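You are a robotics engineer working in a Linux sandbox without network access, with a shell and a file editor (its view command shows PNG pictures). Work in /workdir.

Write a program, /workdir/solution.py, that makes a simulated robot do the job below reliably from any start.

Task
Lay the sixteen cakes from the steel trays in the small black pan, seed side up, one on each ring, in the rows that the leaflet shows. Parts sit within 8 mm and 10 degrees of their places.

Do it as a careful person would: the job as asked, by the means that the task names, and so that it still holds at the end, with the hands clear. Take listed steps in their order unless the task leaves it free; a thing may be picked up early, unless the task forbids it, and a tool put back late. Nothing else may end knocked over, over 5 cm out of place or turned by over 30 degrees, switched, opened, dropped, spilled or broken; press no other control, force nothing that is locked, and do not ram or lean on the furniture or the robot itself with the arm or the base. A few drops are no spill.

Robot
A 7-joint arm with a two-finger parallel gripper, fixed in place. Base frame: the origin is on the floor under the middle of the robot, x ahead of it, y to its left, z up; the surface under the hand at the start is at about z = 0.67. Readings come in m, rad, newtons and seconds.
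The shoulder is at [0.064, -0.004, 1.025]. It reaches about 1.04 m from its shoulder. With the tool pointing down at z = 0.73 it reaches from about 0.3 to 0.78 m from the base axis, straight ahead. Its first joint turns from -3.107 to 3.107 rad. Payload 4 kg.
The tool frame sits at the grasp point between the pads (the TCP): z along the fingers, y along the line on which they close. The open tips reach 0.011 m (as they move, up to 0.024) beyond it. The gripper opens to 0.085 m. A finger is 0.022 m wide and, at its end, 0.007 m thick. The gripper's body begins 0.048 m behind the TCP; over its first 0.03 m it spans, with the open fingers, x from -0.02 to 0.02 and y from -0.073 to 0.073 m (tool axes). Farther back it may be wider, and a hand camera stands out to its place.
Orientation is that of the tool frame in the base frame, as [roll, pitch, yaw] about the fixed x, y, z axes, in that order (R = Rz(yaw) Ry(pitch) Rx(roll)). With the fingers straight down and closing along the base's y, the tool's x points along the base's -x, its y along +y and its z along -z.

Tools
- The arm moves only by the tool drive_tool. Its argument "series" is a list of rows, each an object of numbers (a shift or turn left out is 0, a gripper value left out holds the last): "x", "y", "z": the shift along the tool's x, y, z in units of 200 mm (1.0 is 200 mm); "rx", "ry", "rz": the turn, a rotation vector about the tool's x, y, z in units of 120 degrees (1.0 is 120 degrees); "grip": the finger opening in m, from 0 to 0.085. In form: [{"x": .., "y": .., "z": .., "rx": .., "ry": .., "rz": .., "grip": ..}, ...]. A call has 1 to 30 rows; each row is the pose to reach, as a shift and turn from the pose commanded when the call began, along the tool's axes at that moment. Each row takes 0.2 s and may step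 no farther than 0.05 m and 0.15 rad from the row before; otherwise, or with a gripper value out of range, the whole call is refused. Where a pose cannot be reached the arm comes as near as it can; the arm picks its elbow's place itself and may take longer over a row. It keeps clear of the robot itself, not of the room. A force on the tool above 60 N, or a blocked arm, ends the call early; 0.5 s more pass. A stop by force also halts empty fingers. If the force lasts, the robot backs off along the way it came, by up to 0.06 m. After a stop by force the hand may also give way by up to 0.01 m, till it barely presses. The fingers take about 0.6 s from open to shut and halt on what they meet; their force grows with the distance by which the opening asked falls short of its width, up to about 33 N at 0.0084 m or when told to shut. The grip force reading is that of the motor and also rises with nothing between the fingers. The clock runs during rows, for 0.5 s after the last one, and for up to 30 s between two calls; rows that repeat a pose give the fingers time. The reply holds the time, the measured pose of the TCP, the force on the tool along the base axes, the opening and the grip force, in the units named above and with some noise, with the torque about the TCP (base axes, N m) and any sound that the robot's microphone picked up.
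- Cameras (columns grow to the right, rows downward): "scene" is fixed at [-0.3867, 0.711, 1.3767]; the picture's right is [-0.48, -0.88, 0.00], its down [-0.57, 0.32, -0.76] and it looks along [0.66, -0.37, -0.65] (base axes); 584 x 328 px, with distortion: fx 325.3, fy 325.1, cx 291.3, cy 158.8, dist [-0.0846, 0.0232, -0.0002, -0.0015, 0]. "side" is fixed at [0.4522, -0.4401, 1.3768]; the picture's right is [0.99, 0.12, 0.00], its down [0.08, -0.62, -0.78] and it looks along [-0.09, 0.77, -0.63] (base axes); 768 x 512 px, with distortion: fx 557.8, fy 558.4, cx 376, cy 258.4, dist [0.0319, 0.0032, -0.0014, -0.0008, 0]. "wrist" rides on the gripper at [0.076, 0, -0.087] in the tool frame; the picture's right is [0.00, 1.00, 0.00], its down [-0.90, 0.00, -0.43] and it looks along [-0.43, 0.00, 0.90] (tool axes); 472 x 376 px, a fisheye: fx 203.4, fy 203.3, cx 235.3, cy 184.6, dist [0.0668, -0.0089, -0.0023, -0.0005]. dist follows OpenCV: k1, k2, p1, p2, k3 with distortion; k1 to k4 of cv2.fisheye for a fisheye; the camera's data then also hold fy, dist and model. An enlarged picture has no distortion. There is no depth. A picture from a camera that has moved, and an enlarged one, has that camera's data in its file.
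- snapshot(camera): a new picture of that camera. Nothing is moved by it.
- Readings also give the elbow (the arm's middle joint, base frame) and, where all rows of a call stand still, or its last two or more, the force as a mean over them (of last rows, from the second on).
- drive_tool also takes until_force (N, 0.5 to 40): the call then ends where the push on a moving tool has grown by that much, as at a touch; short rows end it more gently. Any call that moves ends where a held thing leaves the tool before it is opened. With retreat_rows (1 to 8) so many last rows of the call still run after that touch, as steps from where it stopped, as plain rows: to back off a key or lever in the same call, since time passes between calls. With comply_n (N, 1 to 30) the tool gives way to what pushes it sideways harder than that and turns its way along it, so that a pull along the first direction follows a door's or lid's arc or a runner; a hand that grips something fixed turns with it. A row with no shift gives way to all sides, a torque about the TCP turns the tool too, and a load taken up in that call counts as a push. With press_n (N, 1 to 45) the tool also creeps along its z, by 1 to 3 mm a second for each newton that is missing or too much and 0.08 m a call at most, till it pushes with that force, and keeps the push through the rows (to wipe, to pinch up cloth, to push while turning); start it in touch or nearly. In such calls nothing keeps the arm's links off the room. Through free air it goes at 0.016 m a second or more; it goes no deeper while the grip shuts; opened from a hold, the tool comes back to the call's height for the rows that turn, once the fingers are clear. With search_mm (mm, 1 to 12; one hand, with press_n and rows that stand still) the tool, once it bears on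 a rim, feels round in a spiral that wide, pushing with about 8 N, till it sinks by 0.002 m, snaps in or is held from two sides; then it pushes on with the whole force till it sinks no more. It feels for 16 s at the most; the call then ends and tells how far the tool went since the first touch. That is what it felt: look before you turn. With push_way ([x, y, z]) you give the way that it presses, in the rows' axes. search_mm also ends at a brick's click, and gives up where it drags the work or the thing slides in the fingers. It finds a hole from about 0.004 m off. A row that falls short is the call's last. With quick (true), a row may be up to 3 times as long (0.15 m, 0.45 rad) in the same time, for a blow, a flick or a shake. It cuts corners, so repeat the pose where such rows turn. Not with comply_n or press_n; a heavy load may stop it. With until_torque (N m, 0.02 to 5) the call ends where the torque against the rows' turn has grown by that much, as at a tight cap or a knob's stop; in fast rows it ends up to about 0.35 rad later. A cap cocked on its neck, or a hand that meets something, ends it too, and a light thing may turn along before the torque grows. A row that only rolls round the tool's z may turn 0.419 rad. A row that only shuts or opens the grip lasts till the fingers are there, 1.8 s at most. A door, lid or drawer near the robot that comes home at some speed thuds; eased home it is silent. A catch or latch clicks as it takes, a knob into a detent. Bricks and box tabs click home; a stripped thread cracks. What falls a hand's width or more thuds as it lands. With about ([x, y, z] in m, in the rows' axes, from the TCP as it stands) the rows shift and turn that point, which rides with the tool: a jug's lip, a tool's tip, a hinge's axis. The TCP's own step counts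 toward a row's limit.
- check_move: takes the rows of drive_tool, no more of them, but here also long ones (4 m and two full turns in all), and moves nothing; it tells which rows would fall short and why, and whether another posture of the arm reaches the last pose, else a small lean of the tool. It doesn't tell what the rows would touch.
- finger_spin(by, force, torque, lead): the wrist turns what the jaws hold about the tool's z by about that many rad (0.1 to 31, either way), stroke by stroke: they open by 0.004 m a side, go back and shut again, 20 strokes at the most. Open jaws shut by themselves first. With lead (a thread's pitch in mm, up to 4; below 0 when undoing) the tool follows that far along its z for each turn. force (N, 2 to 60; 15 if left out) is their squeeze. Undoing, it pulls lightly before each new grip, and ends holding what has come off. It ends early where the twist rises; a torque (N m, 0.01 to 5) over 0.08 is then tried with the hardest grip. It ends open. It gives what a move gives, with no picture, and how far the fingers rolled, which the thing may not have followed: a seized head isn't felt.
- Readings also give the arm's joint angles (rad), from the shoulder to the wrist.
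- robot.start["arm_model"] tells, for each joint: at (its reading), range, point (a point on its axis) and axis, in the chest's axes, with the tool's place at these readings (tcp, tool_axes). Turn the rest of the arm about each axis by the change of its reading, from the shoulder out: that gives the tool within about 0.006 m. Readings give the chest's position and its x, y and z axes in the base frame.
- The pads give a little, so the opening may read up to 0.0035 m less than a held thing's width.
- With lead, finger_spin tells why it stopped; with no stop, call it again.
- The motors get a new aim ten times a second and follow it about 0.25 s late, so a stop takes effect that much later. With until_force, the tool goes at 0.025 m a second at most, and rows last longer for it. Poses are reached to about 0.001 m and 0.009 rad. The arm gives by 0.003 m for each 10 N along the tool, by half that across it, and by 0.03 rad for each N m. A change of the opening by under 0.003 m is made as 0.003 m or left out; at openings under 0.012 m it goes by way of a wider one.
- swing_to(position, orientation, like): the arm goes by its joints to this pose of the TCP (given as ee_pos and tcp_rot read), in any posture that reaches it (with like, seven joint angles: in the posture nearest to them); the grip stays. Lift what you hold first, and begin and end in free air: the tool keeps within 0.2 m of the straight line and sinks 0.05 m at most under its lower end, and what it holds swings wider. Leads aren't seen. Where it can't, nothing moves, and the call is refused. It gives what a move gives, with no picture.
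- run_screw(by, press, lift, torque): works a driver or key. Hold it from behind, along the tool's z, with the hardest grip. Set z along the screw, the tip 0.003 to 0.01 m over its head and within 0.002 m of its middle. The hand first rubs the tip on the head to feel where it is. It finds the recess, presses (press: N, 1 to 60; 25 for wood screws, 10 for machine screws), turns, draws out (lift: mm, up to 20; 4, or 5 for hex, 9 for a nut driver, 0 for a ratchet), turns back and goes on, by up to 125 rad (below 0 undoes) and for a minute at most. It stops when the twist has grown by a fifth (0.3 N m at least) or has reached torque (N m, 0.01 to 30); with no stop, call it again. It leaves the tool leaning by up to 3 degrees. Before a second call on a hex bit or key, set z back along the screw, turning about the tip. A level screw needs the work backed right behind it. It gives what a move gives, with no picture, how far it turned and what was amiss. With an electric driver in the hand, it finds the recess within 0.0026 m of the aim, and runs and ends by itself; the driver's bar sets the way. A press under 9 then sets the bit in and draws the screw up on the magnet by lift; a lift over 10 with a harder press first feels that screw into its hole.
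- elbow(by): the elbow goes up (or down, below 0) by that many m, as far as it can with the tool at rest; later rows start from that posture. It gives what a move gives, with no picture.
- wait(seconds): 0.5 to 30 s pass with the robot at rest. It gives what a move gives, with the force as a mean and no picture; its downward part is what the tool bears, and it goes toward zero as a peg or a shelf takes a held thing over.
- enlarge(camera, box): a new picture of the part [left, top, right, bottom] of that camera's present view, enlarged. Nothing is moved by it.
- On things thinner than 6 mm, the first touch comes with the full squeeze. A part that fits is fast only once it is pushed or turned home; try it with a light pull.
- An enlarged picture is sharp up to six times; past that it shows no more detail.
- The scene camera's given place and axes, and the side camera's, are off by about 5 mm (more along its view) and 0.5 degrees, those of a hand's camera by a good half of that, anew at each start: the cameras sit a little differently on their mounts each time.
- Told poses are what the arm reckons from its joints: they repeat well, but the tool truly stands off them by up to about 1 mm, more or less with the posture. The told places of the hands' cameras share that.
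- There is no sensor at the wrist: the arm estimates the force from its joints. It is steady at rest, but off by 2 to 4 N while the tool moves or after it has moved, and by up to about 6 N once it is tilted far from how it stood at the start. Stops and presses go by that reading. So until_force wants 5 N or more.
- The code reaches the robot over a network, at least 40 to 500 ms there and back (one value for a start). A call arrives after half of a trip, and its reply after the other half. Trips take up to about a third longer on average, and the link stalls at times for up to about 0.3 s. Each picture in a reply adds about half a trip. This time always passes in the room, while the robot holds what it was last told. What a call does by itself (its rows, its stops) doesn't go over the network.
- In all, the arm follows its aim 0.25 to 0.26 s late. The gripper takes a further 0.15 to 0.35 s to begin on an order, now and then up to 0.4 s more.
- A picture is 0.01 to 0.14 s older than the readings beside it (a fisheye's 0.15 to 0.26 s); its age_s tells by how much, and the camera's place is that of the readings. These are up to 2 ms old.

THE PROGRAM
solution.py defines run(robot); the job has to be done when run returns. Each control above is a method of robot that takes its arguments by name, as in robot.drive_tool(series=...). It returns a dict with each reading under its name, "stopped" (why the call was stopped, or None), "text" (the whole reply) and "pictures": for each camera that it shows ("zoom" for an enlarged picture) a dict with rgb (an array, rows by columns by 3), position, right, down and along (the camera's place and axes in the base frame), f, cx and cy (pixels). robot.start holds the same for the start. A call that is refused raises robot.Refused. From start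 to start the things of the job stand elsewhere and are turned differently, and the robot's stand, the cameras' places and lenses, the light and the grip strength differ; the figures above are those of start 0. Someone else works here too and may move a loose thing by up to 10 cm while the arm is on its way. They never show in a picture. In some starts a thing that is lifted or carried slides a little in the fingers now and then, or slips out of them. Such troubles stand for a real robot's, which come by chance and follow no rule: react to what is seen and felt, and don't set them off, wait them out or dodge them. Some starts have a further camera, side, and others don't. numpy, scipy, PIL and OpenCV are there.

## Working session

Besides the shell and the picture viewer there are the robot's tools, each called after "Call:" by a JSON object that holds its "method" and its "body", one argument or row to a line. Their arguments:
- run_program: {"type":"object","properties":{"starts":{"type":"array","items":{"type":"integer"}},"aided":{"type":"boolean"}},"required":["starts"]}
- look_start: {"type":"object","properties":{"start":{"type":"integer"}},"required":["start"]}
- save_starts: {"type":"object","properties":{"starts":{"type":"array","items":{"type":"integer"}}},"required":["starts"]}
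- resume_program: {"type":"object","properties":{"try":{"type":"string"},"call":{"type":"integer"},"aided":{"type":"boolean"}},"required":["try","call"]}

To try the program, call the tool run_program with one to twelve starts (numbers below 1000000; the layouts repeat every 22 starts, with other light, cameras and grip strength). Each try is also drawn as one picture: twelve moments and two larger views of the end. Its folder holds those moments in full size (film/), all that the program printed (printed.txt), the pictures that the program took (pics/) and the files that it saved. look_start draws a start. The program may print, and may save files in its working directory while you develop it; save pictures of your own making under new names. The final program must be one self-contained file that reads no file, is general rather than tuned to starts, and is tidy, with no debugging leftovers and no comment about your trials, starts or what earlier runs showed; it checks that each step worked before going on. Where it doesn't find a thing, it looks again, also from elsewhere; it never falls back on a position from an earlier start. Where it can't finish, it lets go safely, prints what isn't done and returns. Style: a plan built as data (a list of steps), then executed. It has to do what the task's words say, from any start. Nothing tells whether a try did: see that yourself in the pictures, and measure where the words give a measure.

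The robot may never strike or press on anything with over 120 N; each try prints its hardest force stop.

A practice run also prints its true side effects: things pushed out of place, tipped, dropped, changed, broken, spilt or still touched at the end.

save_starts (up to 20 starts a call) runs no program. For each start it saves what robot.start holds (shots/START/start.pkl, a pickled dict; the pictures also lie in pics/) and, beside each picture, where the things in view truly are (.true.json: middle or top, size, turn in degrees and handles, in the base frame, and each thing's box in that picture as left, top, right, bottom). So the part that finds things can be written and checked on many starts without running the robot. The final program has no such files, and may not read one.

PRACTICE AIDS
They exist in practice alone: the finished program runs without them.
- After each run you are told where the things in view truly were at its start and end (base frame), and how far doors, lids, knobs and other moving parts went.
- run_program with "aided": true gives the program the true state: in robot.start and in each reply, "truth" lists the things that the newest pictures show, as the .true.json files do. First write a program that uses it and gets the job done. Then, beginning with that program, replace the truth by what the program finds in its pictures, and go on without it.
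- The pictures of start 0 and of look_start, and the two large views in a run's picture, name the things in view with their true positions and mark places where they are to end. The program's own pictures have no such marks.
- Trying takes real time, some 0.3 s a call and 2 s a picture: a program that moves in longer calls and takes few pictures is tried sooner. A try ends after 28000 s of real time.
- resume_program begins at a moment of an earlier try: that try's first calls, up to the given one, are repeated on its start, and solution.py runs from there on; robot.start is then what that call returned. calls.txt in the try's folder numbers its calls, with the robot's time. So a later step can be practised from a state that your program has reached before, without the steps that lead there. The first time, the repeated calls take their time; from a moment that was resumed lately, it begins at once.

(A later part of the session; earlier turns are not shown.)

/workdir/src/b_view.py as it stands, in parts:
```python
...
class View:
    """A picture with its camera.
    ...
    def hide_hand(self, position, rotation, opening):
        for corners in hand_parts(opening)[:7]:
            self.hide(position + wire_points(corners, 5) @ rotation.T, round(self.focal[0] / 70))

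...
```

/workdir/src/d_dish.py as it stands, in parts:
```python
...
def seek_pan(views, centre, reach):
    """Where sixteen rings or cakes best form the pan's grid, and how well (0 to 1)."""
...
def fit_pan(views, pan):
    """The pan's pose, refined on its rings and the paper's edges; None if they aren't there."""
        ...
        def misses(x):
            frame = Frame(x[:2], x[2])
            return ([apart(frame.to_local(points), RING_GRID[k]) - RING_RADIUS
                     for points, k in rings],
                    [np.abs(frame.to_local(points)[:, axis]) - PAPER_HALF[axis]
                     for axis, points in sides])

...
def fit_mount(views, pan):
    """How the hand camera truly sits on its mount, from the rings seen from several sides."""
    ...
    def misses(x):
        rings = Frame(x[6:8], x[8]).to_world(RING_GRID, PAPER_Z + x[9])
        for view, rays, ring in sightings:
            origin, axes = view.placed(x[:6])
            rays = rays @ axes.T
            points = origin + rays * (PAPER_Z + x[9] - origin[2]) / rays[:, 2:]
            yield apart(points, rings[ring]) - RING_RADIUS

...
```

```bash
cd /workdir && ls . src dev && cat src/a_head.py
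```

```text
.:
dev
pics
runs
shots
solution.py
src
start0
v

dev:
base.py
cal.pkl
d1.py
d2.py
d3.py
d4.py
d5.py
d6.py
d7.py
d8.py
e1.py
e2.py
e3.py
e4.py
geo.py
hand.py
mont.py
overview.py

src:
a_head.py
b_view.py
c_cake.py
d_dish.py
"""Lay sixteen sesame cakes on the rings of the black pan, seed side up, as the leaflet shows.

The hand camera finds the pan, the trays, the leaflet and the cakes. From what is seen a plan is
built as a list of steps and then executed. Each step checks its own result; when one fails, the
robot looks round and plans again. Lengths are in m, angles in rad, places in the base frame.
"""
import copy
from collections import Counter, namedtuple
from dataclasses import dataclass, field
from itertools import combinations, product

import cv2
import numpy as np
from scipy import ndimage
from scipy.optimize import least_squares, linear_sum_assignment
from scipy.spatial.transform import Rotation

UP = np.array([0.0, 0.0, 1.0])
DEG = np.pi / 180

# The things of the job.
COUNTER_Z = 0.670
FLOOR_Z = COUNTER_Z + 0.0035                # inside the pan and the trays
PAPER_Z = FLOOR_Z + 0.0005
CAKE_RADIUS, CAKE_HALF, CAKE_ROUNDING = 0.0265, 0.0095, 0.0075
RING_RADIUS = 0.0292
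RING_GRID = np.array([((1.5 - row) * 0.066, (1.5 - column) * 0.084)
                      for row in range(4) for column in range(4)])      # far row first
PAPER_HALF = np.array([0.136, 0.176])
Wall = namedtuple("Wall", "floor_half flare width top")
PAN_WALL = Wall(np.array([0.139, 0.179]), 0.010, 0.020, COUNTER_Z + 0.033)
TRAY_WALL = Wall(np.array([0.146, 0.091]), 0.005, 0.013, COUNTER_Z + 0.018)
LEAFLET_HALF_WIDTH, LEAFLET_LENGTH, LEAFLET_LEAN = 0.21, 0.297, 30 * DEG
PICTURE_SCALE, PICTURE_MIDDLE = 0.655, (0.1445, 0.06)       # of the pan as the leaflet shows it

# The arm, and its finger openings. A cake is held with about 3 N, half of what dents it.
SHOULDER = np.array([0.06, 0.0, 1.025])
UPPER_ARM, FOREARM, HAND_LENGTH = 0.4208, 0.3143, 0.3095
CAMERA_PLACE = np.array([0.076, 0.0, -0.087])
GRIP_WIDE, GRIP_OPEN, GRIP_NARROW, GRIP_HOLD = 0.085, 0.066, 0.059, 0.045


class Trouble(Exception):
    """A step did not work; the text tells what was seen or felt."""


# ---------------------------------------------------------------- geometry

def unit(v):
    return v / np.maximum(np.linalg.norm(v, axis=-1, keepdims=True), 1e-9)


def dot(a, b):
    return np.sum(a * b, -1, keepdims=True)


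def apart(a, b):
    return np.linalg.norm(a - b, axis=-1)


def wrap(angle):
    return (angle + np.pi) % (2 * np.pi) - np.pi


def level(heading):
    """The horizontal unit vector(s) at a heading."""
    return np.stack([np.cos(heading), np.sin(heading), np.zeros_like(heading, float)], -1)


def turn(rotvec):
    return Rotation.from_rotvec(rotvec).as_matrix()


def lean(axis):
    """The rotation vector that takes the vertical to this axis by the shortest way."""
    return unit(np.cross(UP, axis)) * np.arccos(np.clip(axis[2], -1, 1))


def tool_rotation(heading, tilt=0.0):
    """Fingers down, camera toward the heading; a positive tilt points the fingers that way."""
    return turn(heading * UP) @ turn([0, -tilt, 0]) @ np.diag([1.0, -1.0, -1.0])


def at_height(xy, z):
    xy = np.asarray(xy)[..., :2]
    return np.concatenate([xy, np.full(xy.shape[:-1] + (1,), z)], -1)


def tip_reach(opening):
    """How far the fingertips stand beyond the TCP; they swing on their links."""
    return np.sqrt(0.05715 ** 2 - (opening / 2 - 0.005) ** 2) - 0.0318


def hand_parts(opening):
    """The hand as convex parts, each an array of corners in the tool frame."""
    def part(*slices):
        return np.array([(x, y, z) for xs, ys, z in slices for x in xs for y in ys])

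    tip, half = tip_reach(opening), opening / 2
    pad, link, body = (-0.011, 0.011), (-0.014, 0.014), (-0.02, 0.02)
    finger = [
        part((pad, (half, half + 0.007), tip), (pad, (half, half + 0.014), tip - 0.038)),
        part((link, (half, half + 0.018), tip - 0.038), (link, (half, half + 0.032), tip - 0.05),
             (body, (0.03, half + 0.032), -0.08)),
        part((body, (half, half + 0.016), tip - 0.04), (body, (0.003, 0.025), -0.078))]
    return finger + [corners * (1, -1, 1) for corners in finger] + [
        part((body, (-0.04, 0.04), -0.06), ((-0.038, 0.038), (-0.04, 0.04), -0.095)),
        part(((-0.038, 0.038), (-0.04, 0.04), -0.095), ((-0.045, 0.045), (-0.045, 0.045), -0.3)),
        part(((-0.054, -0.03), (-0.016, 0.016), -0.08), ((-0.054, -0.03), (-0.016, 0.016), -0.12)),
        part(((0.088,), (-0.014, 0.014), -0.081), ((0.064,), (-0.014, 0.014), -0.092),
             ((0.075, 0.099), (-0.014, 0.014), -0.104)),
        part(((0.04, 0.081), (-0.047, 0.047), -0.135), ((0.04, 0.075), (-0.047, 0.047), -0.165))]


def wire_points(corners, count):
    """Points along all the lines between the corners."""
    share = np.linspace(0, 1, count)[:, None]
    return np.concatenate([a + (b - a) * share for a, b in combinations(corners, 2)])


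@dataclass
class Frame:
    """Where the pan, a tray or the leaflet stands. Its x axis, at yaw, points away from us."""
    centre: np.ndarray
    yaw: float

    def to_world(self, xy, z=FLOOR_Z):
        return at_height(np.asarray(xy) @ turn(self.yaw * UP)[:2, :2].T + self.centre, z)

    def to_local(self, points):
        return (points[..., :2] - self.centre) @ turn(self.yaw * UP)[:2, :2]


def cake_extent(cosine):
    """How far a cake reaches from its middle in a direction with this cosine to its axis."""
    return ((CAKE_RADIUS - CAKE_ROUNDING) * np.sqrt(np.maximum(1 - cosine ** 2, 0))
            + (CAKE_HALF - CAKE_ROUNDING) * np.abs(cosine) + CAKE_ROUNDING)


@dataclass(eq=False)
class Cake:
    """votes tell what the face on the side of the axis shows: red, black, golden or plain."""
    centre: np.ndarray
    axis: np.ndarray
    votes: Counter = field(default_factory=Counter)

    @property
    def face(self):
        return self.votes.most_common(1)[0][0] if self.votes else None

    @property
    def flat(self):
        return self.axis[2] > 0.999 and self.centre[2] < FLOOR_Z + CAKE_HALF + 0.004

    def distance(self, points):
        """From its surface to the points; below zero inside."""
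        along = np.abs((points - self.centre) @ self.axis)
        across = np.sqrt(np.maximum(apart(points, self.centre) ** 2 - along ** 2, 0))
        return np.hypot(np.maximum(across - CAKE_RADIUS + CAKE_ROUNDING, 0),
                        np.maximum(along - CAKE_HALF + CAKE_ROUNDING, 0)) - CAKE_ROUNDING


def leaflet_shape(places):
    """Places on the card (up from its lower edge, left of its middle) as x, y and height."""
    up, left = np.moveaxis(np.asarray(places), -1, 0)
    return np.stack([up * np.sin(LEAFLET_LEAN), left, COUNTER_Z + up * np.cos(LEAFLET_LEAN)], -1)


def stood_at(poses, points):
    """Points (x, y, height) of a thing, for each of its poses (x, y, yaw) on the counter."""
    x, y, yaw = np.asarray(poses).T[..., None]
    cos, sin = np.cos(yaw), np.sin(yaw)
    return np.stack(np.broadcast_arrays(x + cos * points[:, 0] - sin * points[:, 1],
                                        y + sin * points[:, 0] + cos * points[:, 1],
                                        points[:, 2]), -1)
```

```bash
cd /workdir && cat src/b_view.py src/c_cake.py
```

```text
# ---------------------------------------------------------------- pictures

class View:
    """A picture with its camera.

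    mount corrects the camera's told place and axes; cast is how yellow grey things look in it.
    """

    def __init__(self, picture, mount=np.zeros(6), cast=None):
        self.picture = picture
        self.told_axes = np.array([picture[k] for k in ("right", "down", "along")], float).T
        self.origin, self.axes = self.placed(mount)
        self.focal = np.array([picture["f"], picture.get("fy", picture["f"])], float)
        self.middle = np.array([picture["cx"], picture["cy"]], float) - 0.5
        self.model = picture.get("model")
        rgb = np.asarray(picture["rgb"], np.float32)
        red, green, blue = np.moveaxis(np.log(cv2.GaussianBlur(rgb, (0, 0), 0.6) + 6), 2, 0)
        self.light = (red + green + blue) / 3
        self.yellow = (red + green) / 2 - blue
        self.red = red - green
        self.valid = np.ones(rgb.shape[:2], np.float32)
        if self.model == "fisheye":
            rows, columns = np.indices(self.valid.shape)
            radius = np.hypot(columns - self.middle[0], rows - self.middle[1])
            self.valid[radius > 0.48 * rgb.shape[1]] = 0
        bright = self.light >= np.median(self.light)
        self.cast = float(np.median(self.yellow[bright])) if cast is None else cast
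        self.yellow -= self.cast

    def placed(self, mount):
        origin = np.asarray(self.picture["position"], float) + self.told_axes @ mount[:3]
        return origin, self.told_axes @ turn(mount[3:])

    def project(self, points):
        x, y, z = np.moveaxis((points - self.origin) @ self.axes, -1, 0)
        if self.model == "fisheye":
            radius = np.maximum(np.hypot(x, y), 1e-9)
            angle = np.minimum(np.arctan2(radius, z), 1.5)
            scale = angle * np.polyval([*self.picture["dist"][::-1], 1], angle ** 2) / radius
            a, b = x * scale, y * scale
        else:
            a, b = x / np.maximum(z, 1e-3), y / np.maximum(z, 1e-3)
            if self.model is not None:
                k1, k2, p1, p2, k3 = self.picture["dist"]
                r2 = np.minimum(a * a + b * b, 2.0)
                gain = np.polyval([k3, k2, k1, 1], r2)
                a, b = (a * gain + 2 * p1 * a * b + p2 * (r2 + 2 * a * a),
                        b * gain + 2 * p2 * a * b + p1 * (r2 + 2 * b * b))
        return np.stack([a, b], -1) * self.focal + self.middle

    def sample(self, points, *layers):
        """The layers' values where these points show, then whether they show at all."""
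        pixels = np.clip(self.project(points), -9, 9999).astype(np.float32)
        grid = pixels.reshape(-1, pixels.shape[-2], 2)
        values = [np.concatenate([cv2.remap(layer, grid[k:k + 30000], None, cv2.INTER_LINEAR)
                                  for k in range(0, len(grid), 30000)]).reshape(pixels.shape[:-1])
                  for layer in (*layers, self.valid)]
        return (*values[:-1], values[-1] > 0.99)

    def hide(self, points, margin):
        """Leave out the part of the picture that a convex thing covers."""
        hull = cv2.convexHull(np.clip(self.project(points), -5000, 5000).round().astype(np.int32))
        cv2.fillConvexPoly(self.valid, hull, 0)
        cv2.polylines(self.valid, [hull], True, 0, 2 * margin + 1)

    def hide_hand(self, position, rotation, opening):
        for corners in hand_parts(opening)[:7]:
            self.hide(position + wire_points(corners, 5) @ rotation.T, round(self.focal[0] / 70))

    def without(self, cakes):
        """A copy in which these cakes are left out."""
        view = copy.copy(self)
        view.valid = self.valid.copy()
        for cake in cakes:
            if unit(cake.centre - self.origin) @ self.axes[:, 2] > 0.3:
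                view.hide(outline(self, cake.centre[None], cake.axis[None])[0][0], 1)
        return view

    def share_seen(self, centre, axis=UP):
        """How much of the outline of a cake there would show."""
        return self.sample(outline(self, centre[None], axis[None])[0])[0].mean()

    def pixel_size(self, point):
        return np.linalg.norm(point - self.origin) / self.focal[0]


def plane_grid(centre, reach, step, z):
    """Level points round a centre, indexed [along x, along y]."""
    span = np.arange(-reach, reach + step / 2, step)
    return at_height(np.stack(np.meshgrid(span, span, indexing="ij"), -1) + centre[:2], z)


def band_mean(values, seen, inner, outer, step):
    """Round each grid point: the mean of what is seen between two radii, and the share seen."""
    span = np.arange(-np.ceil(outer / step), np.ceil(outer / step) + 1) * step
    radius = np.hypot(*np.meshgrid(span, span))
    kernel = np.clip(np.minimum(radius - inner, outer - radius) / step + 0.5, 0, 1)
    kernel = (kernel / kernel.sum()).astype(np.float32)
    total, share = (cv2.filter2D(layer.astype(np.float32), -1, kernel,
                                 borderType=cv2.BORDER_CONSTANT) for layer in (values * seen, seen))
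    return total / np.maximum(share, 0.3), share


def disc(size):
    return cv2.getStructuringElement(cv2.MORPH_ELLIPSE, (size, size))


def ring_map(view, grid, step):
    """How much each grid point looks like the middle of a printed ring (0 to 1)."""
    light, seen = view.sample(grid, view.light)
    line = np.minimum(cv2.morphologyEx(light, cv2.MORPH_BLACKHAT, disc(5)) / 0.12, 1)
    seen = cv2.erode(seen.astype(np.uint8), disc(5))
    on_ring = band_mean(line, seen, RING_RADIUS - 0.002, RING_RADIUS + 0.002, step)[0]
    within = band_mean(line, seen, -1, RING_RADIUS - 0.006, step)[0]
    return np.clip(2 * (on_ring - 1.5 * within), 0, 1)


def cake_map(view, grid, step):
    """How much each grid point looks like the middle of a yellow, cake-sized blob (0 to 1)."""
    yellow, seen = view.sample(grid, view.yellow)
    yellow = np.clip(yellow, 0.08, 0.33)
    within, share = band_mean(yellow, seen, -1, CAKE_RADIUS - 0.002, step)
    around = band_mean(yellow, seen, CAKE_RADIUS + 0.002, CAKE_RADIUS + 0.012, step)[0]
    return np.clip((within - np.maximum(around, 0.08)) / 0.2, 0, 1) * (share > 0.5)


def search(score, spread, tries, rounds=6):
    """Maximise score(parameter rows, scale) by ever finer random steps from zero."""
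    random = np.random.default_rng(0)
    best = np.zeros((1, len(spread)))
    for scale in np.geomspace(1, 0.04, rounds):
        steps = random.normal(size=(tries, len(spread))) * spread * scale
        trials = np.vstack([best, best[np.arange(tries) % len(best)] + steps])
        scores = score(trials, scale)
        best = trials[np.argsort(-scores)[:max(1, tries // 25)]]
    return best[0], scores.max()


# ---------------------------------------------------------------- seeing the cakes

def outline(view, centres, axes):
    """Points on the outlines that cakes in these poses show, and the outward directions there."""
    centres, axes = centres[:, None], axes[:, None]
    distance = np.linalg.norm(centres - view.origin, axis=-1, keepdims=True)
    sight = (centres - view.origin) / distance
    across = unit(np.cross(axes + 1e-5, sight))
    angle = (np.arange(40)[:, None] + 0.5) * np.pi / 20
    flatness = 0.25 + 0.75 * np.abs(dot(axes, sight))
    outward = sideways = unit(np.cos(angle) * flatness * across
                              + np.sin(angle) * np.cross(sight, across))
    for _ in range(2):
        sine = np.minimum(cake_extent(dot(outward, axes)) / distance, 0.9)
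        outward = sideways * np.sqrt(1 - sine ** 2) - sight * sine
    cosine = dot(outward, axes)
    points = (centres + (CAKE_RADIUS - CAKE_ROUNDING) * unit(outward - cosine * axes)
              + (CAKE_HALF - CAKE_ROUNDING) * np.clip(cosine / 0.1, -1, 1) * axes
              + CAKE_ROUNDING * outward)
    return points, outward


def outline_match(views, centres, axes, slack=0.0):
    """How well the pictures bear out cakes in these poses (0 to 1), edges within slack counting."""
    total, weight = 0.0, 0.0
    for view in views:
        points, outward = outline(view, centres, axes)
        offset = outward * max(slack, 0.001, 1.1 * view.pixel_size(centres[0]))
        (inner, outer), light, seen = view.sample(np.stack([points - offset, points + offset]),
                                                  view.yellow, view.light)
        edge = np.tanh((inner - outer) / 0.25 + np.abs(light[0] - light[1]) / 0.6)
        seen = seen.all(0)
        total = total + (edge * np.clip((inner - 0.06) / 0.12, 0, 1) * seen).mean(1)
        weight = weight + seen.mean(1)
    return (total + 0.03) / (weight + 0.15)


def fit_pose(views, pose_of, spread, tries=100):
    """The best of the cake poses pose_of(parameters): its centre, its axis and its match."""
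    def score(trials, scale):
        return outline_match(views, *pose_of(trials), slack=min(0.004, 0.6 * spread[0] * scale))

    best, match = search(score, np.array(spread), tries)
    centres, axes = pose_of(best[None])
    return centres[0], axes[0], match


def fit_resting(views, near, axis=UP, spread=0.005):
    """Fit a cake that keeps its height and its slant, but may have slid or swivelled."""
    def pose_of(p):
        return near + at_height(p, 0), Rotation.from_rotvec(p[:, 2:] * UP).apply(axis)

    return fit_pose(views, pose_of, [spread, spread, 0.08])


def fit_free(views, near, axis):
    """Fit a cake in any pose near this one."""
    sideways = turn(lean(axis))[:, :2].T

    def pose_of(p):
        centres, axes = near + p[:, :3], unit(axis + p[:, 3:] @ sideways)
        centres[:, 2] = np.maximum(centres[:, 2], COUNTER_Z + cake_extent(axes[:, 2]))
        return centres, axes

    return fit_pose(views, pose_of, [0.004, 0.004, 0.004, 0.2, 0.2], tries=300)


def fit_held(view, cake, rotation):
    """Fit a cake that may have slid or pivoted between the fingers."""
    def pose_of(p):
        return (cake.centre + p[:, :2] @ rotation[:, [0, 2]].T,
                Rotation.from_rotvec(p[:, 2:] * rotation[:, 1]).apply(cake.axis))

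    unmoved = fit_pose([view], pose_of, [0.0004, 0.0004, 0.01], tries=25)[2]
    centre, axis, match = fit_pose([view], pose_of, [0.004, 0.004, 0.12], tries=400)
    return (centre, axis) if match > max(unmoved + 0.08, 0.3) else (cake.centre, cake.axis)


def blobs(views, centre, reach):
    """Where the nearest of the views shows a yellow blob of a cake's size, the clearest first."""
    step = 0.002
    grid = plane_grid(centre, reach, step, FLOOR_Z + CAKE_HALF)
    ranges = [apart(grid, view.origin)
              + (band_mean(*[view.sample(grid)[0]] * 2, -1, CAKE_RADIUS, step)[1] < 0.9)
              for view in views]
    likeness = np.choose(np.argmin(ranges, 0), [cake_map(view, grid, step) for view in views])
    peaks = (likeness > 0.25) & (likeness == ndimage.maximum_filter(likeness, 21))
    peaks &= np.min(ranges, 0) % 1 < 0.5
    return grid[peaks][np.argsort(-likeness[peaks])]


def cakes_near(views, place, known):
    """All further cakes that close views from several sides show round a place, however they lie."""
    grid = np.concatenate([plane_grid(place, 0.04, 0.004, z).reshape(-1, 3)
                           for z in np.arange(COUNTER_Z + CAKE_HALF, COUNTER_Z + 0.052, 0.0035)])
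    for view in views:
        smooth = cv2.GaussianBlur(np.minimum(view.yellow, 0.3), (0, 0),
                                  0.004 / view.pixel_size(place))
        yellow, seen = view.sample(grid[None], smooth)
        grid = grid[(yellow[0] > 0.1) | ~seen[0]]
        if not len(grid):
            return []
    slants = np.array([UP] + [np.cos(s * DEG) * UP + np.sin(s * DEG) * level(h * DEG)
                              for s in (22, 45, 68, 90)
                              for h in range(0, 180 if s == 90 else 360, 45 if s == 22 else 20)])
    centres, axes = np.repeat(grid, len(slants), 0), np.tile(slants, (len(grid), 1))
    lowest = centres[:, 2] - cake_extent(axes[:, 2])
    possible = (lowest > COUNTER_Z - 0.002) & (lowest < PAN_WALL.top + 0.002)
    centres, axes = centres[possible], axes[possible]
    free = ~overlaps(centres, axes, known)
    centres, axes = centres[free], axes[free]
    match = np.concatenate([outline_match(views, centres[k:k + 4000], axes[k:k + 4000], 0.003)
                            for k in range(0, len(centres), 4000)] + [[]])
    found = []
    while len(match) and match.max() > 0.25:
        seeds = np.argsort(-match)[:4]
        centre, axis, best = max((fit_free(views, centres[k], axes[k]) for k in seeds),
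                                 key=lambda fit: fit[2])
        if best < 0.3:
            break
        cake = settled(views, centre, axis, best)
        if not overlaps(cake.centre[None], cake.axis[None], known + found)[0]:
            found.append(cake)
        match[overlaps(centres, axes, [cake])] = 0
        match[seeds] = 0
    return found


def overlaps(centres, axes, cakes):
    """Whether cakes in these poses would reach deep into any of the given cakes."""
    result = np.zeros(len(centres), bool)
    for cake in cakes:
        near = np.flatnonzero(apart(centres, cake.centre) < 2 * CAKE_RADIUS)
        toward = cake.centre - centres[near]
        toward = unit(toward - dot(toward, axes[near]) * axes[near])
        for radius in (0, 0.01, CAKE_RADIUS - CAKE_ROUNDING):
            result[near] |= cake.distance(centres[near] + radius * toward) < 0.002
    return result


def settled(views, centre, axis, match):
    """The cake as fitted, or in a plain resting pose where that explains the pictures as well."""
    axis = axis * (1 if axis[2] >= 0 else -1)
    for rest in (UP, unit(at_height(axis, 0))):
        if axis @ rest < np.cos(15 * DEG):
            continue
        heights = [z + cake_extent(rest[2]) for z in (FLOOR_Z, FLOOR_Z + 2 * CAKE_HALF)]
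        height = min(heights, key=lambda z: abs(z - centre[2]))
        place, way, plain_match = fit_resting(views, at_height(centre, height), rest, 0.002)
        if plain_match > 0.9 * match or (abs(height - centre[2]) < 0.0025
                                         and axis @ rest > np.cos(8 * DEG)):
            return Cake(place, way)
    return Cake(centre, axis)


def face_marks(view, centre, axis):
    """Measures of the face on the side of this axis, or None where it doesn't show well."""
    pixel = view.pixel_size(centre)
    if pixel > 0.0011 or unit(view.origin - centre) @ axis < 0.45:
        return None
    face = plane_grid(np.zeros(2), 0.02, 0.00025, CAKE_HALF)
    *layers, seen = view.sample(centre + face @ turn(lean(axis)).T,
                                view.light, view.yellow, view.red)
    middle = np.linalg.norm(face[..., :2], axis=-1) < 0.016
    if seen[middle].mean() < 0.98:
        return None
    light, yellow, red = (cv2.GaussianBlur(layer, (0, 0), 2) for layer in layers)
    shade, tint = ((layer - cv2.GaussianBlur(layer, (0, 0), 7))[middle] for layer in (light, yellow))
    stamp = np.mean(red[middle] > np.percentile(red[middle], 25) + 0.3)
    return stamp, np.median(np.abs(shade)), np.median(np.abs(tint))


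def read_face(view, centre, axis):
    """What a face shows: a red stamp, dark speckles, orange speckles or none."""
    marks = face_marks(view, centre, axis)
    if marks is None:
        return None
    stamp, shade, tint = marks
    if stamp > 0.1:
        return "red"
    if shade > 0.025 and shade > 2.6 * tint:
        return "black"
    return "golden" if tint > 0.0055 else "plain"


def vote_face(view, cake):
    face = read_face(view, cake.centre, cake.axis)
    if face:
        cake.votes[face] += 0.001 / view.pixel_size(cake.centre)
```

```bash
cd /workdir && cat src/d_dish.py dev/d8.py dev/base.py dev/mont.py
```

```text
# ---------------------------------------------------------------- seeing pan, trays and leaflet

def seek_pan(views, centre, reach):
    """Where sixteen rings or cakes best form the pan's grid, and how well (0 to 1)."""
    step, pad = 0.0025, 70
    grid = plane_grid(centre, reach + 0.2, step, PAPER_Z)
    likeness = np.max([np.maximum(ring_map(view, grid, step),
                                  0.6 * cake_map(view, grid + CAKE_HALF * UP, step))
                       for view in views], 0).astype(np.float32)
    size, padded = len(grid), np.pad(cv2.GaussianBlur(likeness, (0, 0), 0.7), pad)
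    best = (0.0, Frame(centre[:2], 0.0))
    for yaw in np.arange(0, 180, 1.5) * DEG:
        shifts = np.round(Frame(0, yaw).to_world(RING_GRID)[:, :2] / step).astype(int) + pad
        score = sum(padded[i:i + size, j:j + size] for i, j in shifts) / len(shifts)
        if score.max() > best[0]:
            middle = grid[np.unravel_index(score.argmax(), score.shape)]
            away = level(yaw) @ middle > 0
            best = (score.max(), Frame(middle[:2], yaw if away else yaw - np.pi))
    return best[1], best[0]


def ring_marks(view, pan, reach):
    """Points on the printed lines, sought this far from where the pan puts them, and their rings."""
    spokes = level(np.arange(0, 360, 10) * DEG)
    step = 0.0004
    radii = RING_RADIUS + np.arange(-reach - 0.003, reach + 0.0031, step)
    points = pan.to_world(RING_GRID, PAPER_Z)[:, None, None] + spokes[:, None] * radii[:, None]
    light, seen = view.sample(points, view.light)
    light = ndimage.gaussian_filter1d(light, 1.0, axis=2)
    depth = np.minimum(light[..., :-14], light[..., 14:]) - light[..., 7:-7]
    ring, spoke = np.nonzero(seen.all(2) & (depth.max(2) > 0.08))
    k = depth.argmax(2)[ring, spoke] + 7
    k += np.argmin([light[ring, spoke, k + j] for j in range(-2, 3)], 0) - 2
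    before, lowest, after = (light[ring, spoke, k + j] for j in (-1, 0, 1))
    shift = np.clip((before - after) / np.maximum(2 * (before + after - 2 * lowest), 1e-6), -1, 1)
    return points[ring, spoke, k] + spokes[spoke] * (shift * step)[:, None], ring


def paper_marks(view, pan, reach):
    """For each side of the paper that shows: the axis across it, and points on its edge."""
    sides = []
    for axis, sign in product((0, 1), (1, -1)):
        if sign * pan.to_local(view.origin)[axis] > PAPER_HALF[axis] + 0.05:
            continue
        across = sign * (PAPER_HALF[axis] + np.arange(-reach, reach, 0.0002))
        along = np.linspace(-0.9, 0.9, 60) * PAPER_HALF[1 - axis]
        local = np.stack(np.meshgrid(across, along)[::1 - 2 * axis], -1)
        points = pan.to_world(local, PAPER_Z)
        light, seen = view.sample(points, view.light)
        slope = ndimage.gaussian_filter1d(np.exp(light), 4, axis=1, order=1)
        rows = np.flatnonzero(seen.all(1) & (unit(view.origin - points[:, 0])[:, 2] > 0.55))
        if len(rows) >= 6:
            sides.append((axis, points[rows, slope.argmin(1)[rows]]))
    return sides


def fit_pan(views, pan):
    """The pan's pose, refined on its rings and the paper's edges; None if they aren't there."""
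    for reach in (0.006, 0.004):
        rings = [ring_marks(view, pan, reach - 0.002) for view in views]
        sides = [side for view in views for side in paper_marks(view, pan, reach)]

        def misses(x):
            frame = Frame(x[:2], x[2])
            return ([apart(frame.to_local(points), RING_GRID[k]) - RING_RADIUS
                     for points, k in rings],
                    [np.abs(frame.to_local(points)[:, axis]) - PAPER_HALF[axis]
                     for axis, points in sides])

        start = np.append(pan.centre, pan.yaw)
        x = least_squares(lambda x: np.concatenate(sum(misses(x), [(x - start) * (1, 1, 0.2)])),
                          start, loss="cauchy", f_scale=reach / 5).x
        pan = Frame(x[:2], x[2])
    on_rings, on_sides = (np.abs(np.concatenate(part + [[]])) < 0.002 for part in misses(x))
    enough = on_rings.sum() + on_sides.sum() >= 40
    return pan if enough and on_sides.sum() >= 0.75 * len(on_sides) else None


def fit_mount(views, pan):
    """How the hand camera truly sits on its mount, from the rings seen from several sides."""
    sightings = []
    for view in views:
        apparent = fit_pan([view], seek_pan([view], pan.centre, 0.02)[0])
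        if apparent and apart(apparent.centre, pan.centre) < 0.025:
            points, ring = ring_marks(view, apparent, 0.003)
            sightings.append((view, (points - view.origin) @ view.axes, ring))
    if len(sightings) < len(views) - 1:
        return None

    def misses(x):
        rings = Frame(x[6:8], x[8]).to_world(RING_GRID, PAPER_Z + x[9])
        for view, rays, ring in sightings:
            origin, axes = view.placed(x[:6])
            rays = rays @ axes.T
            points = origin + rays * (PAPER_Z + x[9] - origin[2]) / rays[:, 2:]
            yield apart(points, rings[ring]) - RING_RADIUS

    def weighted(x):
        return np.concatenate([0.2 * np.arctan(miss / 0.001) for miss in misses(x)]
                              + [x[:3] / 0.003, x[3:6] / (0.3 * DEG), x[9:] / 0.0005])

    start = np.concatenate([np.zeros(6), pan.centre, [pan.yaw, 0]])
    rough = least_squares(lambda x: np.concatenate([*misses(x), x[3:6], x[9:]]), start,
                          loss="soft_l1", f_scale=0.001).x
    x = least_squares(weighted, rough, x_scale=0.001).x
    agreed = max(np.median(np.abs(miss)) for miss in misses(x)) < 0.0012
    return x[:6] if agreed else None


def seek_tray(views, pan, side):
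    """The tray on the pan's left (side 1) or right (-1) by the lines of its rim, or None."""
    step, reach = 0.002, 0.36
    middle = np.array([0.03, side * 0.37])
    local = plane_grid(middle, reach, step, 0)[..., :2]
    grid = pan.to_world(local, TRAY_WALL.top - 0.004)
    view = min(views, key=lambda view: apart(view.origin[:2], pan.to_world(middle)[:2]))
    light, yellow, seen = view.sample(grid, view.light, view.yellow)
    seen &= (np.abs(local) > PAN_WALL.floor_half + PAN_WALL.width).any(-1)
    seen = cv2.erode(seen.astype(np.uint8), disc(5))
    lines = [ndimage.gaussian_filter(seen * np.tanh(np.abs(
        ndimage.gaussian_filter(light, np.roll((0.5, 1.5), axis), np.roll((1, 0), axis))) / 0.06), 1.5)
        for axis in (0, 1)]
    half = TRAY_WALL.floor_half + TRAY_WALL.width / 2

    def score(poses):
        total = 0
        for axis, sign in product((0, 1), (1, -1)):
            rim = np.roll([(sign, t) for t in np.linspace(-0.85, 0.85, 14)], axis, 1) * half
            cells = (stood_at(poses, at_height(rim, 0))[..., :2] + reach) / step
            total += np.sqrt(ndimage.map_coordinates(lines[axis], cells.T, order=1).mean(0)) / 4
        return total

    span = np.arange(-0.14, 0.141, 0.007)
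    poses = np.array(list(product(span, span, np.arange(-27, 28, 3) * DEG)))
    rough = poses[score(poses).argmax()]
    change, best = search(lambda p, _: score(rough + p), np.array([0.004, 0.004, 0.03]), 100)
    x, y, yaw = rough + change
    return Frame(pan.to_world(middle + (x, y))[:2], pan.yaw + yaw) if best > 0.5 else None


def read_rows(view, pan):
    """Where the leaflet stands and the kind of cake in each row of its picture, or None."""
    discs = PICTURE_MIDDLE + PICTURE_SCALE * RING_GRID
    circle = level(np.arange(8) * np.pi / 4)[:, :2]
    gaps = np.array(list(product((-0.02, 0, 0.02), (-0.0275, 0.0275))))

    def look(poses, offsets, layer):
        points = stood_at(poses, leaflet_shape(discs[:, None] + offsets).reshape(-1, 3))
        return view.sample(points, layer)[0].reshape(len(poses), len(discs), -1).mean(2)

    yellow = np.clip(view.yellow, 0, 0.35)

    def score(poses):
        return (look(poses, 0.0165 * circle, yellow) - look(poses, gaps, yellow)).mean(1)

    places = np.array(list(product(np.arange(0.16, 0.4, 0.008), np.arange(-0.18, 0.18, 0.009))))
    tried = [np.c_[pan.to_world(places)[:, :2], np.full(len(places), pan.yaw + yaw * DEG)]
             for yaw in range(-24, 25, 4)]
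    rough = np.concatenate(tried)[np.concatenate([score(poses) for poses in tried]).argmax()]
    change, best = search(lambda p, _: score(rough + p), np.array([0.005, 0.005, 0.04]), 150)
    pose = (rough + change)[None]
    redder, lighter = ((look(pose, 0.005 * circle, layer) - look(pose, 0.0165 * circle, layer))[0]
                       for layer in (view.red, view.light))
    kinds = np.select([redder > 0.2, lighter < -0.3], ["red", "black"], "golden").reshape(4, 4)
    if best < 0.1 or (kinds != kinds[:, :1]).any():
        return None
    return Frame(pose[0, :2], pose[0, 2]), kinds[:, 0].tolist()

import sys,time,pickle; sys.path.insert(0,'dev')
exec(''.join(open(f'src/{n}.py').read() for n in('a_head','b_view','c_cake','d_dish')).replace('if best > 0.5 else None','if print(round(best,2),end=" ") or 1 else None').replace('    if best < 0.1 or','    print(round(best,2),redder.reshape(4,4).mean(1).round(2),lighter.reshape(4,4).mean(1).round(2))\n    if best < 0.1 or'))
np.set_printoptions(suppress=True,linewidth=200,precision=3)
def mk(x,mount=np.zeros(6),cast=None):
    v=View(x['pic'],mount,cast); r=x['read']
    v.hide_hand(np.array(r['ee_pos']),Rotation.from_euler('xyz',r['tcp_rot']).as_matrix(),r['opening']); return v
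for s in (0,11,19,3,43,49,58,76):
    S=pickle.load(open(f'runs/007_start{s}/shots.pkl','rb')); t0=time.time()
    v=mk(S[0]); p0,sc=seek_pan([v],v.origin,0.5); v=mk(S[1]); cast=v.cast; p,sc1=seek_pan([v],v.origin,0.2); p=fit_pan([v],p)
    m=fit_mount([mk(x,cast=cast) for x in S[1:6]],p); V=[mk(x,m,cast) for x in S]; p=fit_pan(V[1:2],p)
    print(s,round(sc,2),round(sc1,2),(p0.centre-p.centre)*1e3,m[:3]*1e3,m[3:]/DEG,round(p.yaw/DEG,2),round(time.time()-t0,1))
    T=np.array([t['centre'] for t in S[1]['truth']])
    for side in(1,-1):
        c=T[p.to_local(T)[:,1]*side>0]; ax=np.linalg.svd(c-c.mean(0))[2][0]
        for vs in (V[1:6],[v for v,x in zip(V,S) if x['tag'] in('tray','pan')]):
            t=seek_tray(vs,p,side); print((t.centre-c.mean(0)[:2]).round(3)*1e3,round(wrap(2*(t.yaw-np.arctan2(ax[1],ax[0])))/2/DEG,1),end=' | ')
    print(round(time.time()-t0,1))
    if s in(19,3,43): r=read_rows(V[7],p); print(r and (p.to_local(r[0].centre),(r[0].yaw-p.yaw)/DEG,r[1]))
import numpy as np, pickle, time, cv2
from scipy.spatial.transform import Rotation as Rot
def tool_rot(yaw, tilt=0.0):
    # camera side (tool x) points to heading yaw; tilt>0 lifts the camera (fingers point to heading)
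    return Rot.from_euler('z',yaw).as_matrix()@Rot.from_euler('y',-tilt).as_matrix()@np.diag([1.,-1,-1])
class Arm:
    def __init__(s,robot):
        s.r=robot; s.last=robot.start; s.sync(); s.n=0
    def sync(s):
        s.p=np.array(s.last['ee_pos']); s.R=Rot.from_euler('xyz',s.last['tcp_rot']).as_matrix()
    def go(s,p=None,R=None,grip=None,step=0.04,turn=0.13,hold=0,**kw):
        p=s.p if p is None else np.array(p,float); R=s.R if R is None else R
        rv=Rot.from_matrix(s.R.T@R).as_rotvec()
        n=int(max(1,np.ceil(np.linalg.norm(p-s.p)/step),np.ceil(np.linalg.norm(rv)/turn)))
        poses=[(s.p+(p-s.p)*k/n,s.R@Rot.from_rotvec(rv*k/n).as_matrix()) for k in range(1,n+1)]
        poses+=[poses[-1]]*hold
        for i in range(0,len(poses),30):
            rows=[]
            for q,Q in poses[i:i+30]:
                d=s.R.T@(q-s.p)/0.2; w=Rot.from_matrix(s.R.T@Q).as_rotvec()/np.radians(120)
                row=dict(zip(('x','y','z','rx','ry','rz'),map(float,(*d,*w))))
                if grip is not None: row['grip']=float(grip)
                rows.append(row)
            s.last=s.r.drive_tool(series=rows,**kw)
            s.p,s.R=q,Q
            if s.last['stopped']:
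                print('STOP',s.last['stopped']); s.sync(); break
        return s.last
    def show(s,tag=''):
        l=s.last
        e=Rot.from_matrix(s.R.T@Rot.from_euler('xyz',l['tcp_rot']).as_matrix()).as_rotvec()
        print(tag,'t',l['clock'],'pos',l['ee_pos'],'err',np.round((np.array(l['ee_pos'])-s.p)*1e3,1),np.round(e,3),'F',l['ft_force'],'open',l['opening'],'gf',l['grasp_force'],'q',l['joint angles'])
    def save(s,name,rep=None):
        rep=s.last if rep is None else rep
        d={k:v for k,v in rep.items() if k!='pictures'}
        d['pictures']={c:dict(p) for c,p in rep['pictures'].items()}
        pickle.dump(d,open(name+'.pkl','wb'))
import sys, cv2, numpy as np
def mont(ims,out,cols=3,h=480):
    ims=[cv2.imread(i) if isinstance(i,str) else i for i in ims]
    ims=[cv2.resize(i,(int(i.shape[1]*h/i.shape[0]),h),interpolation=cv2.INTER_AREA if i.shape[0]>h else cv2.INTER_CUBIC) for i in ims]
    rows=[np.hstack(ims[i:i+cols]) for i in range(0,len(ims),cols)]
    W=max(r.shape[1] for r in rows)
    cv2.imwrite(out,np.vstack([np.pad(r,((0,0),(0,W-r.shape[1]),(0,0))) for r in rows]))
if __name__=='__main__':
    mont(sys.argv[4:],sys.argv[1],int(sys.argv[2]),int(sys.argv[3]))
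```

```bash
cd /workdir && cat > dev/d9.py <<'E'
import sys,time,pickle; sys.path.insert(0,'dev')
exec(''.join(open(f'src/{n}.py').read() for n in('a_head','b_view','c_cake','d_dish')).replace('    enough =','    print("   fit",on_rings.sum(),len(on_rings),on_sides.sum(),len(on_sides))\n    enough =').replace('    agreed =','    print([round(np.median(np.abs(miss))*1e3,2) for miss in misses(x)],x[:3]*1e3,x[3:6]/DEG,x[9]*1e3)\n    agreed ='))
np.set_printoptions(suppress=True,linewidth=200,precision=3)
def mk(x,mount=np.zeros(6),cast=None):
    v=View(x['pic'],mount,cast); r=x['read']
    v.hide_hand(np.array(r['ee_pos']),Rotation.from_euler('xyz',r['tcp_rot']).as_matrix(),r['opening']); return v
for s in (0,11):
    S=pickle.load(open(f'runs/007_start{s}/shots.pkl','rb')); t0=time.time()
    v=mk(S[0]); p0,sc=seek_pan([v],v.origin,0.5); v=mk(S[1]); cast=v.cast; p,sc1=seek_pan([v],v.origin,0.2); print(p0,sc,p,sc1); p=fit_pan([v],p)
    print(p)
    for x in S[1:6]:
        v=mk(x,cast=cast); print(seek_pan([v],p.centre,0.02))
    m=fit_mount([mk(x,cast=cast) for x in S[1:6]],p)
E
python3 dev/d9.py; cat dev/e4.py
```

```text
Frame(centre=array([0.313, 0.349]), yaw=np.float64(0.7853981633974483)) 0.9620415 Frame(centre=array([0.31 , 0.349]), yaw=np.float64(0.7853981633974483)) 0.9593038
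   fit 543 543 202 219
Frame(centre=array([0.311, 0.349]), yaw=np.float64(0.7869759283831091))
(Frame(centre=array([0.311, 0.349]), yaw=np.float64(0.7853981633974483)), np.float32(0.9673751))
(Frame(centre=array([0.308, 0.351]), yaw=np.float64(0.7853981633974483)), np.float32(0.909888))
(Frame(centre=array([0.308, 0.346]), yaw=np.float64(0.7853981633974483)), np.float32(0.88295156))
(Frame(centre=array([0.308, 0.346]), yaw=np.float64(0.7853981633974483)), np.float32(0.85039043))
(Frame(centre=array([0.311, 0.349]), yaw=np.float64(0.7853981633974483)), np.float32(0.85978705))
   fit 543 543 202 219
   fit 483 513 103 203
   fit 476 503 157 202
   fit 430 431 147 147
   fit 380 478 130 201
Frame(centre=array([0.452, 0.277]), yaw=np.float64(0.7853981633974483)) 0.8797471 Frame(centre=array([0.452, 0.279]), yaw=np.float64(0.7853981633974483)) 0.8959141
   fit 473 527 74 207
None
def ik(p,R):
    W=p-0.3095*R[:,2]-np.array([0.06,0,1.0248]); L1,L2=0.4208,0.3143
    q1=np.arctan2(W[1],W[0]); r=np.hypot(W[0],W[1]); d=np.linalg.norm(W)
    q4=np.arccos(np.clip((d*d-L1*L1-L2*L2)/(2*L1*L2),-1,1)); q2=np.arctan2(r,W[2])-np.arctan2(L2*np.sin(q4),L1+L2*np.cos(q4))
    M=Rot.from_euler('ZY',[q1,q2+q4]).as_matrix().T@R@np.diag([-1,-1,1.])
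    a,b,c=Rot.from_matrix(M).as_euler('ZYZ')
    return [q1,q2,0,q4,-a,b,-c]
def run(robot):
    a=Arm(robot); rad=np.radians; up=np.array([0,0,1.]); shots=[]
    T=robot.start['truth']; C=np.array([t['centre'] for t in T]); m=C.mean(0); u=np.linalg.svd(C-m)[2][1]; u*=np.sign(u@m*[1][0]); u[2]=0; u*=np.sign(u@m)
    v=np.cross(up,u); H=np.arctan2(u[1],u[0])
    def shot(tag,box=None):
        r=robot.enlarge(camera='wrist',box=box) if box else robot.snapshot(camera='wrist')
        p=dict(list(r['pictures'].values())[0])
        shots.append(dict(tag=tag,pic=p,truth=r.get('truth'),read={k:x for k,x in a.last.items() if k not in('pictures','truth')}))
    def view(c,h,t,d):
        R=tool_rot(h,rad(t)); cam=np.array([c[0],c[1],0.673])-d*R@np.array([-0.43,0,0.9])
        a.go(cam-R@np.array([0.076,0,-0.087]),R,hold=1); print(np.round(ik(a.p,a.R),2),a.last['joint angles'])
    a.go([*a.p[:2],1.05])
    az=np.arctan2(a.p[1],a.p[0]-0.06); p=np.array([0.06+0.42*np.cos(az),0.42*np.sin(az),1.08]); R=tool_rot(az,rad(20))
    a.last=robot.swing_to(position=p.tolist(),orientation=Rot.from_matrix(R).as_euler('xyz').tolist(),like=[float(x) for x in ik(p,R)]); a.p,a.R=p,R; a.show('swing')
    shot('high')
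    pan=m-0.03*u
    view(pan-0.04*u,H,20,0.33); shot('pan')
    view(pan,H+rad(75),10,0.25); shot('cal')
    view(pan,H-rad(75),10,0.25); shot('cal')
    view(pan,H-rad(75),40,0.2); shot('cal')
    view(pan,H,0,0.2); shot('cal')
    a.go(pan-0.05*u+0.22*up,tool_rot(H,rad(55)),hold=1); a.show('leaf'); shot('leaflet'); shot('leafletz',[90,10,380,230])
    for sgn in (1,-1):
        sel=[i for i in range(16) if (C[i]-m)@v*sgn>0]; c=C[sel].mean(0); ax=np.linalg.svd(C[sel]-c)[2][0]; ax*=np.sign(ax@u); h=np.arctan2(ax[1],ax[0])
        a.go(grip=0.085)
        view(c-0.04*ax,h,20,0.3); shot('tray'); shot('trayz',[120,40,350,260])
        sel.sort(key=lambda i:C[i]@ax)
        for k,i in enumerate([sel[0],sel[4],sel[7]]):
            r=np.hypot(C[i][0]-0.06,C[i][1]); t=np.arcsin(max(0,r-0.70)/0.32); R=tool_rot(h,t); p=C[i]-0.015*R[:,2]+up*0.011*np.sin(t)
            a.go(p+0.07*up,R,grip=0.066); a.go(p+0.03*up,R,hold=1); shot('low')
            if k==1:
                a.go(p,step=0.015); a.go(grip=0.045,hold=2); a.show('grip'); a.go(p+0.05*up,step=0.02,hold=1); shot('held')
                a.go(p,step=0.015); a.go(grip=0.066,hold=2)
            a.go(p+0.08*up)
        a.show('pre-elbow'); a.last=robot.elbow(by=0.3); a.show('elbow'); print(a.last['text'][:150])
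    pickle.dump(shots,open('shots.pkl','wb'))
    print(' '*2500)Traceback (most recent call last):
  File "/workdir/dev/d9.py", line 12, in <module>
    v=mk(x,cast=cast); print(seek_pan([v],p.centre,0.02))
                                          ^^^^^^^^
AttributeError: 'NoneType' object has no attribute 'centre'
```

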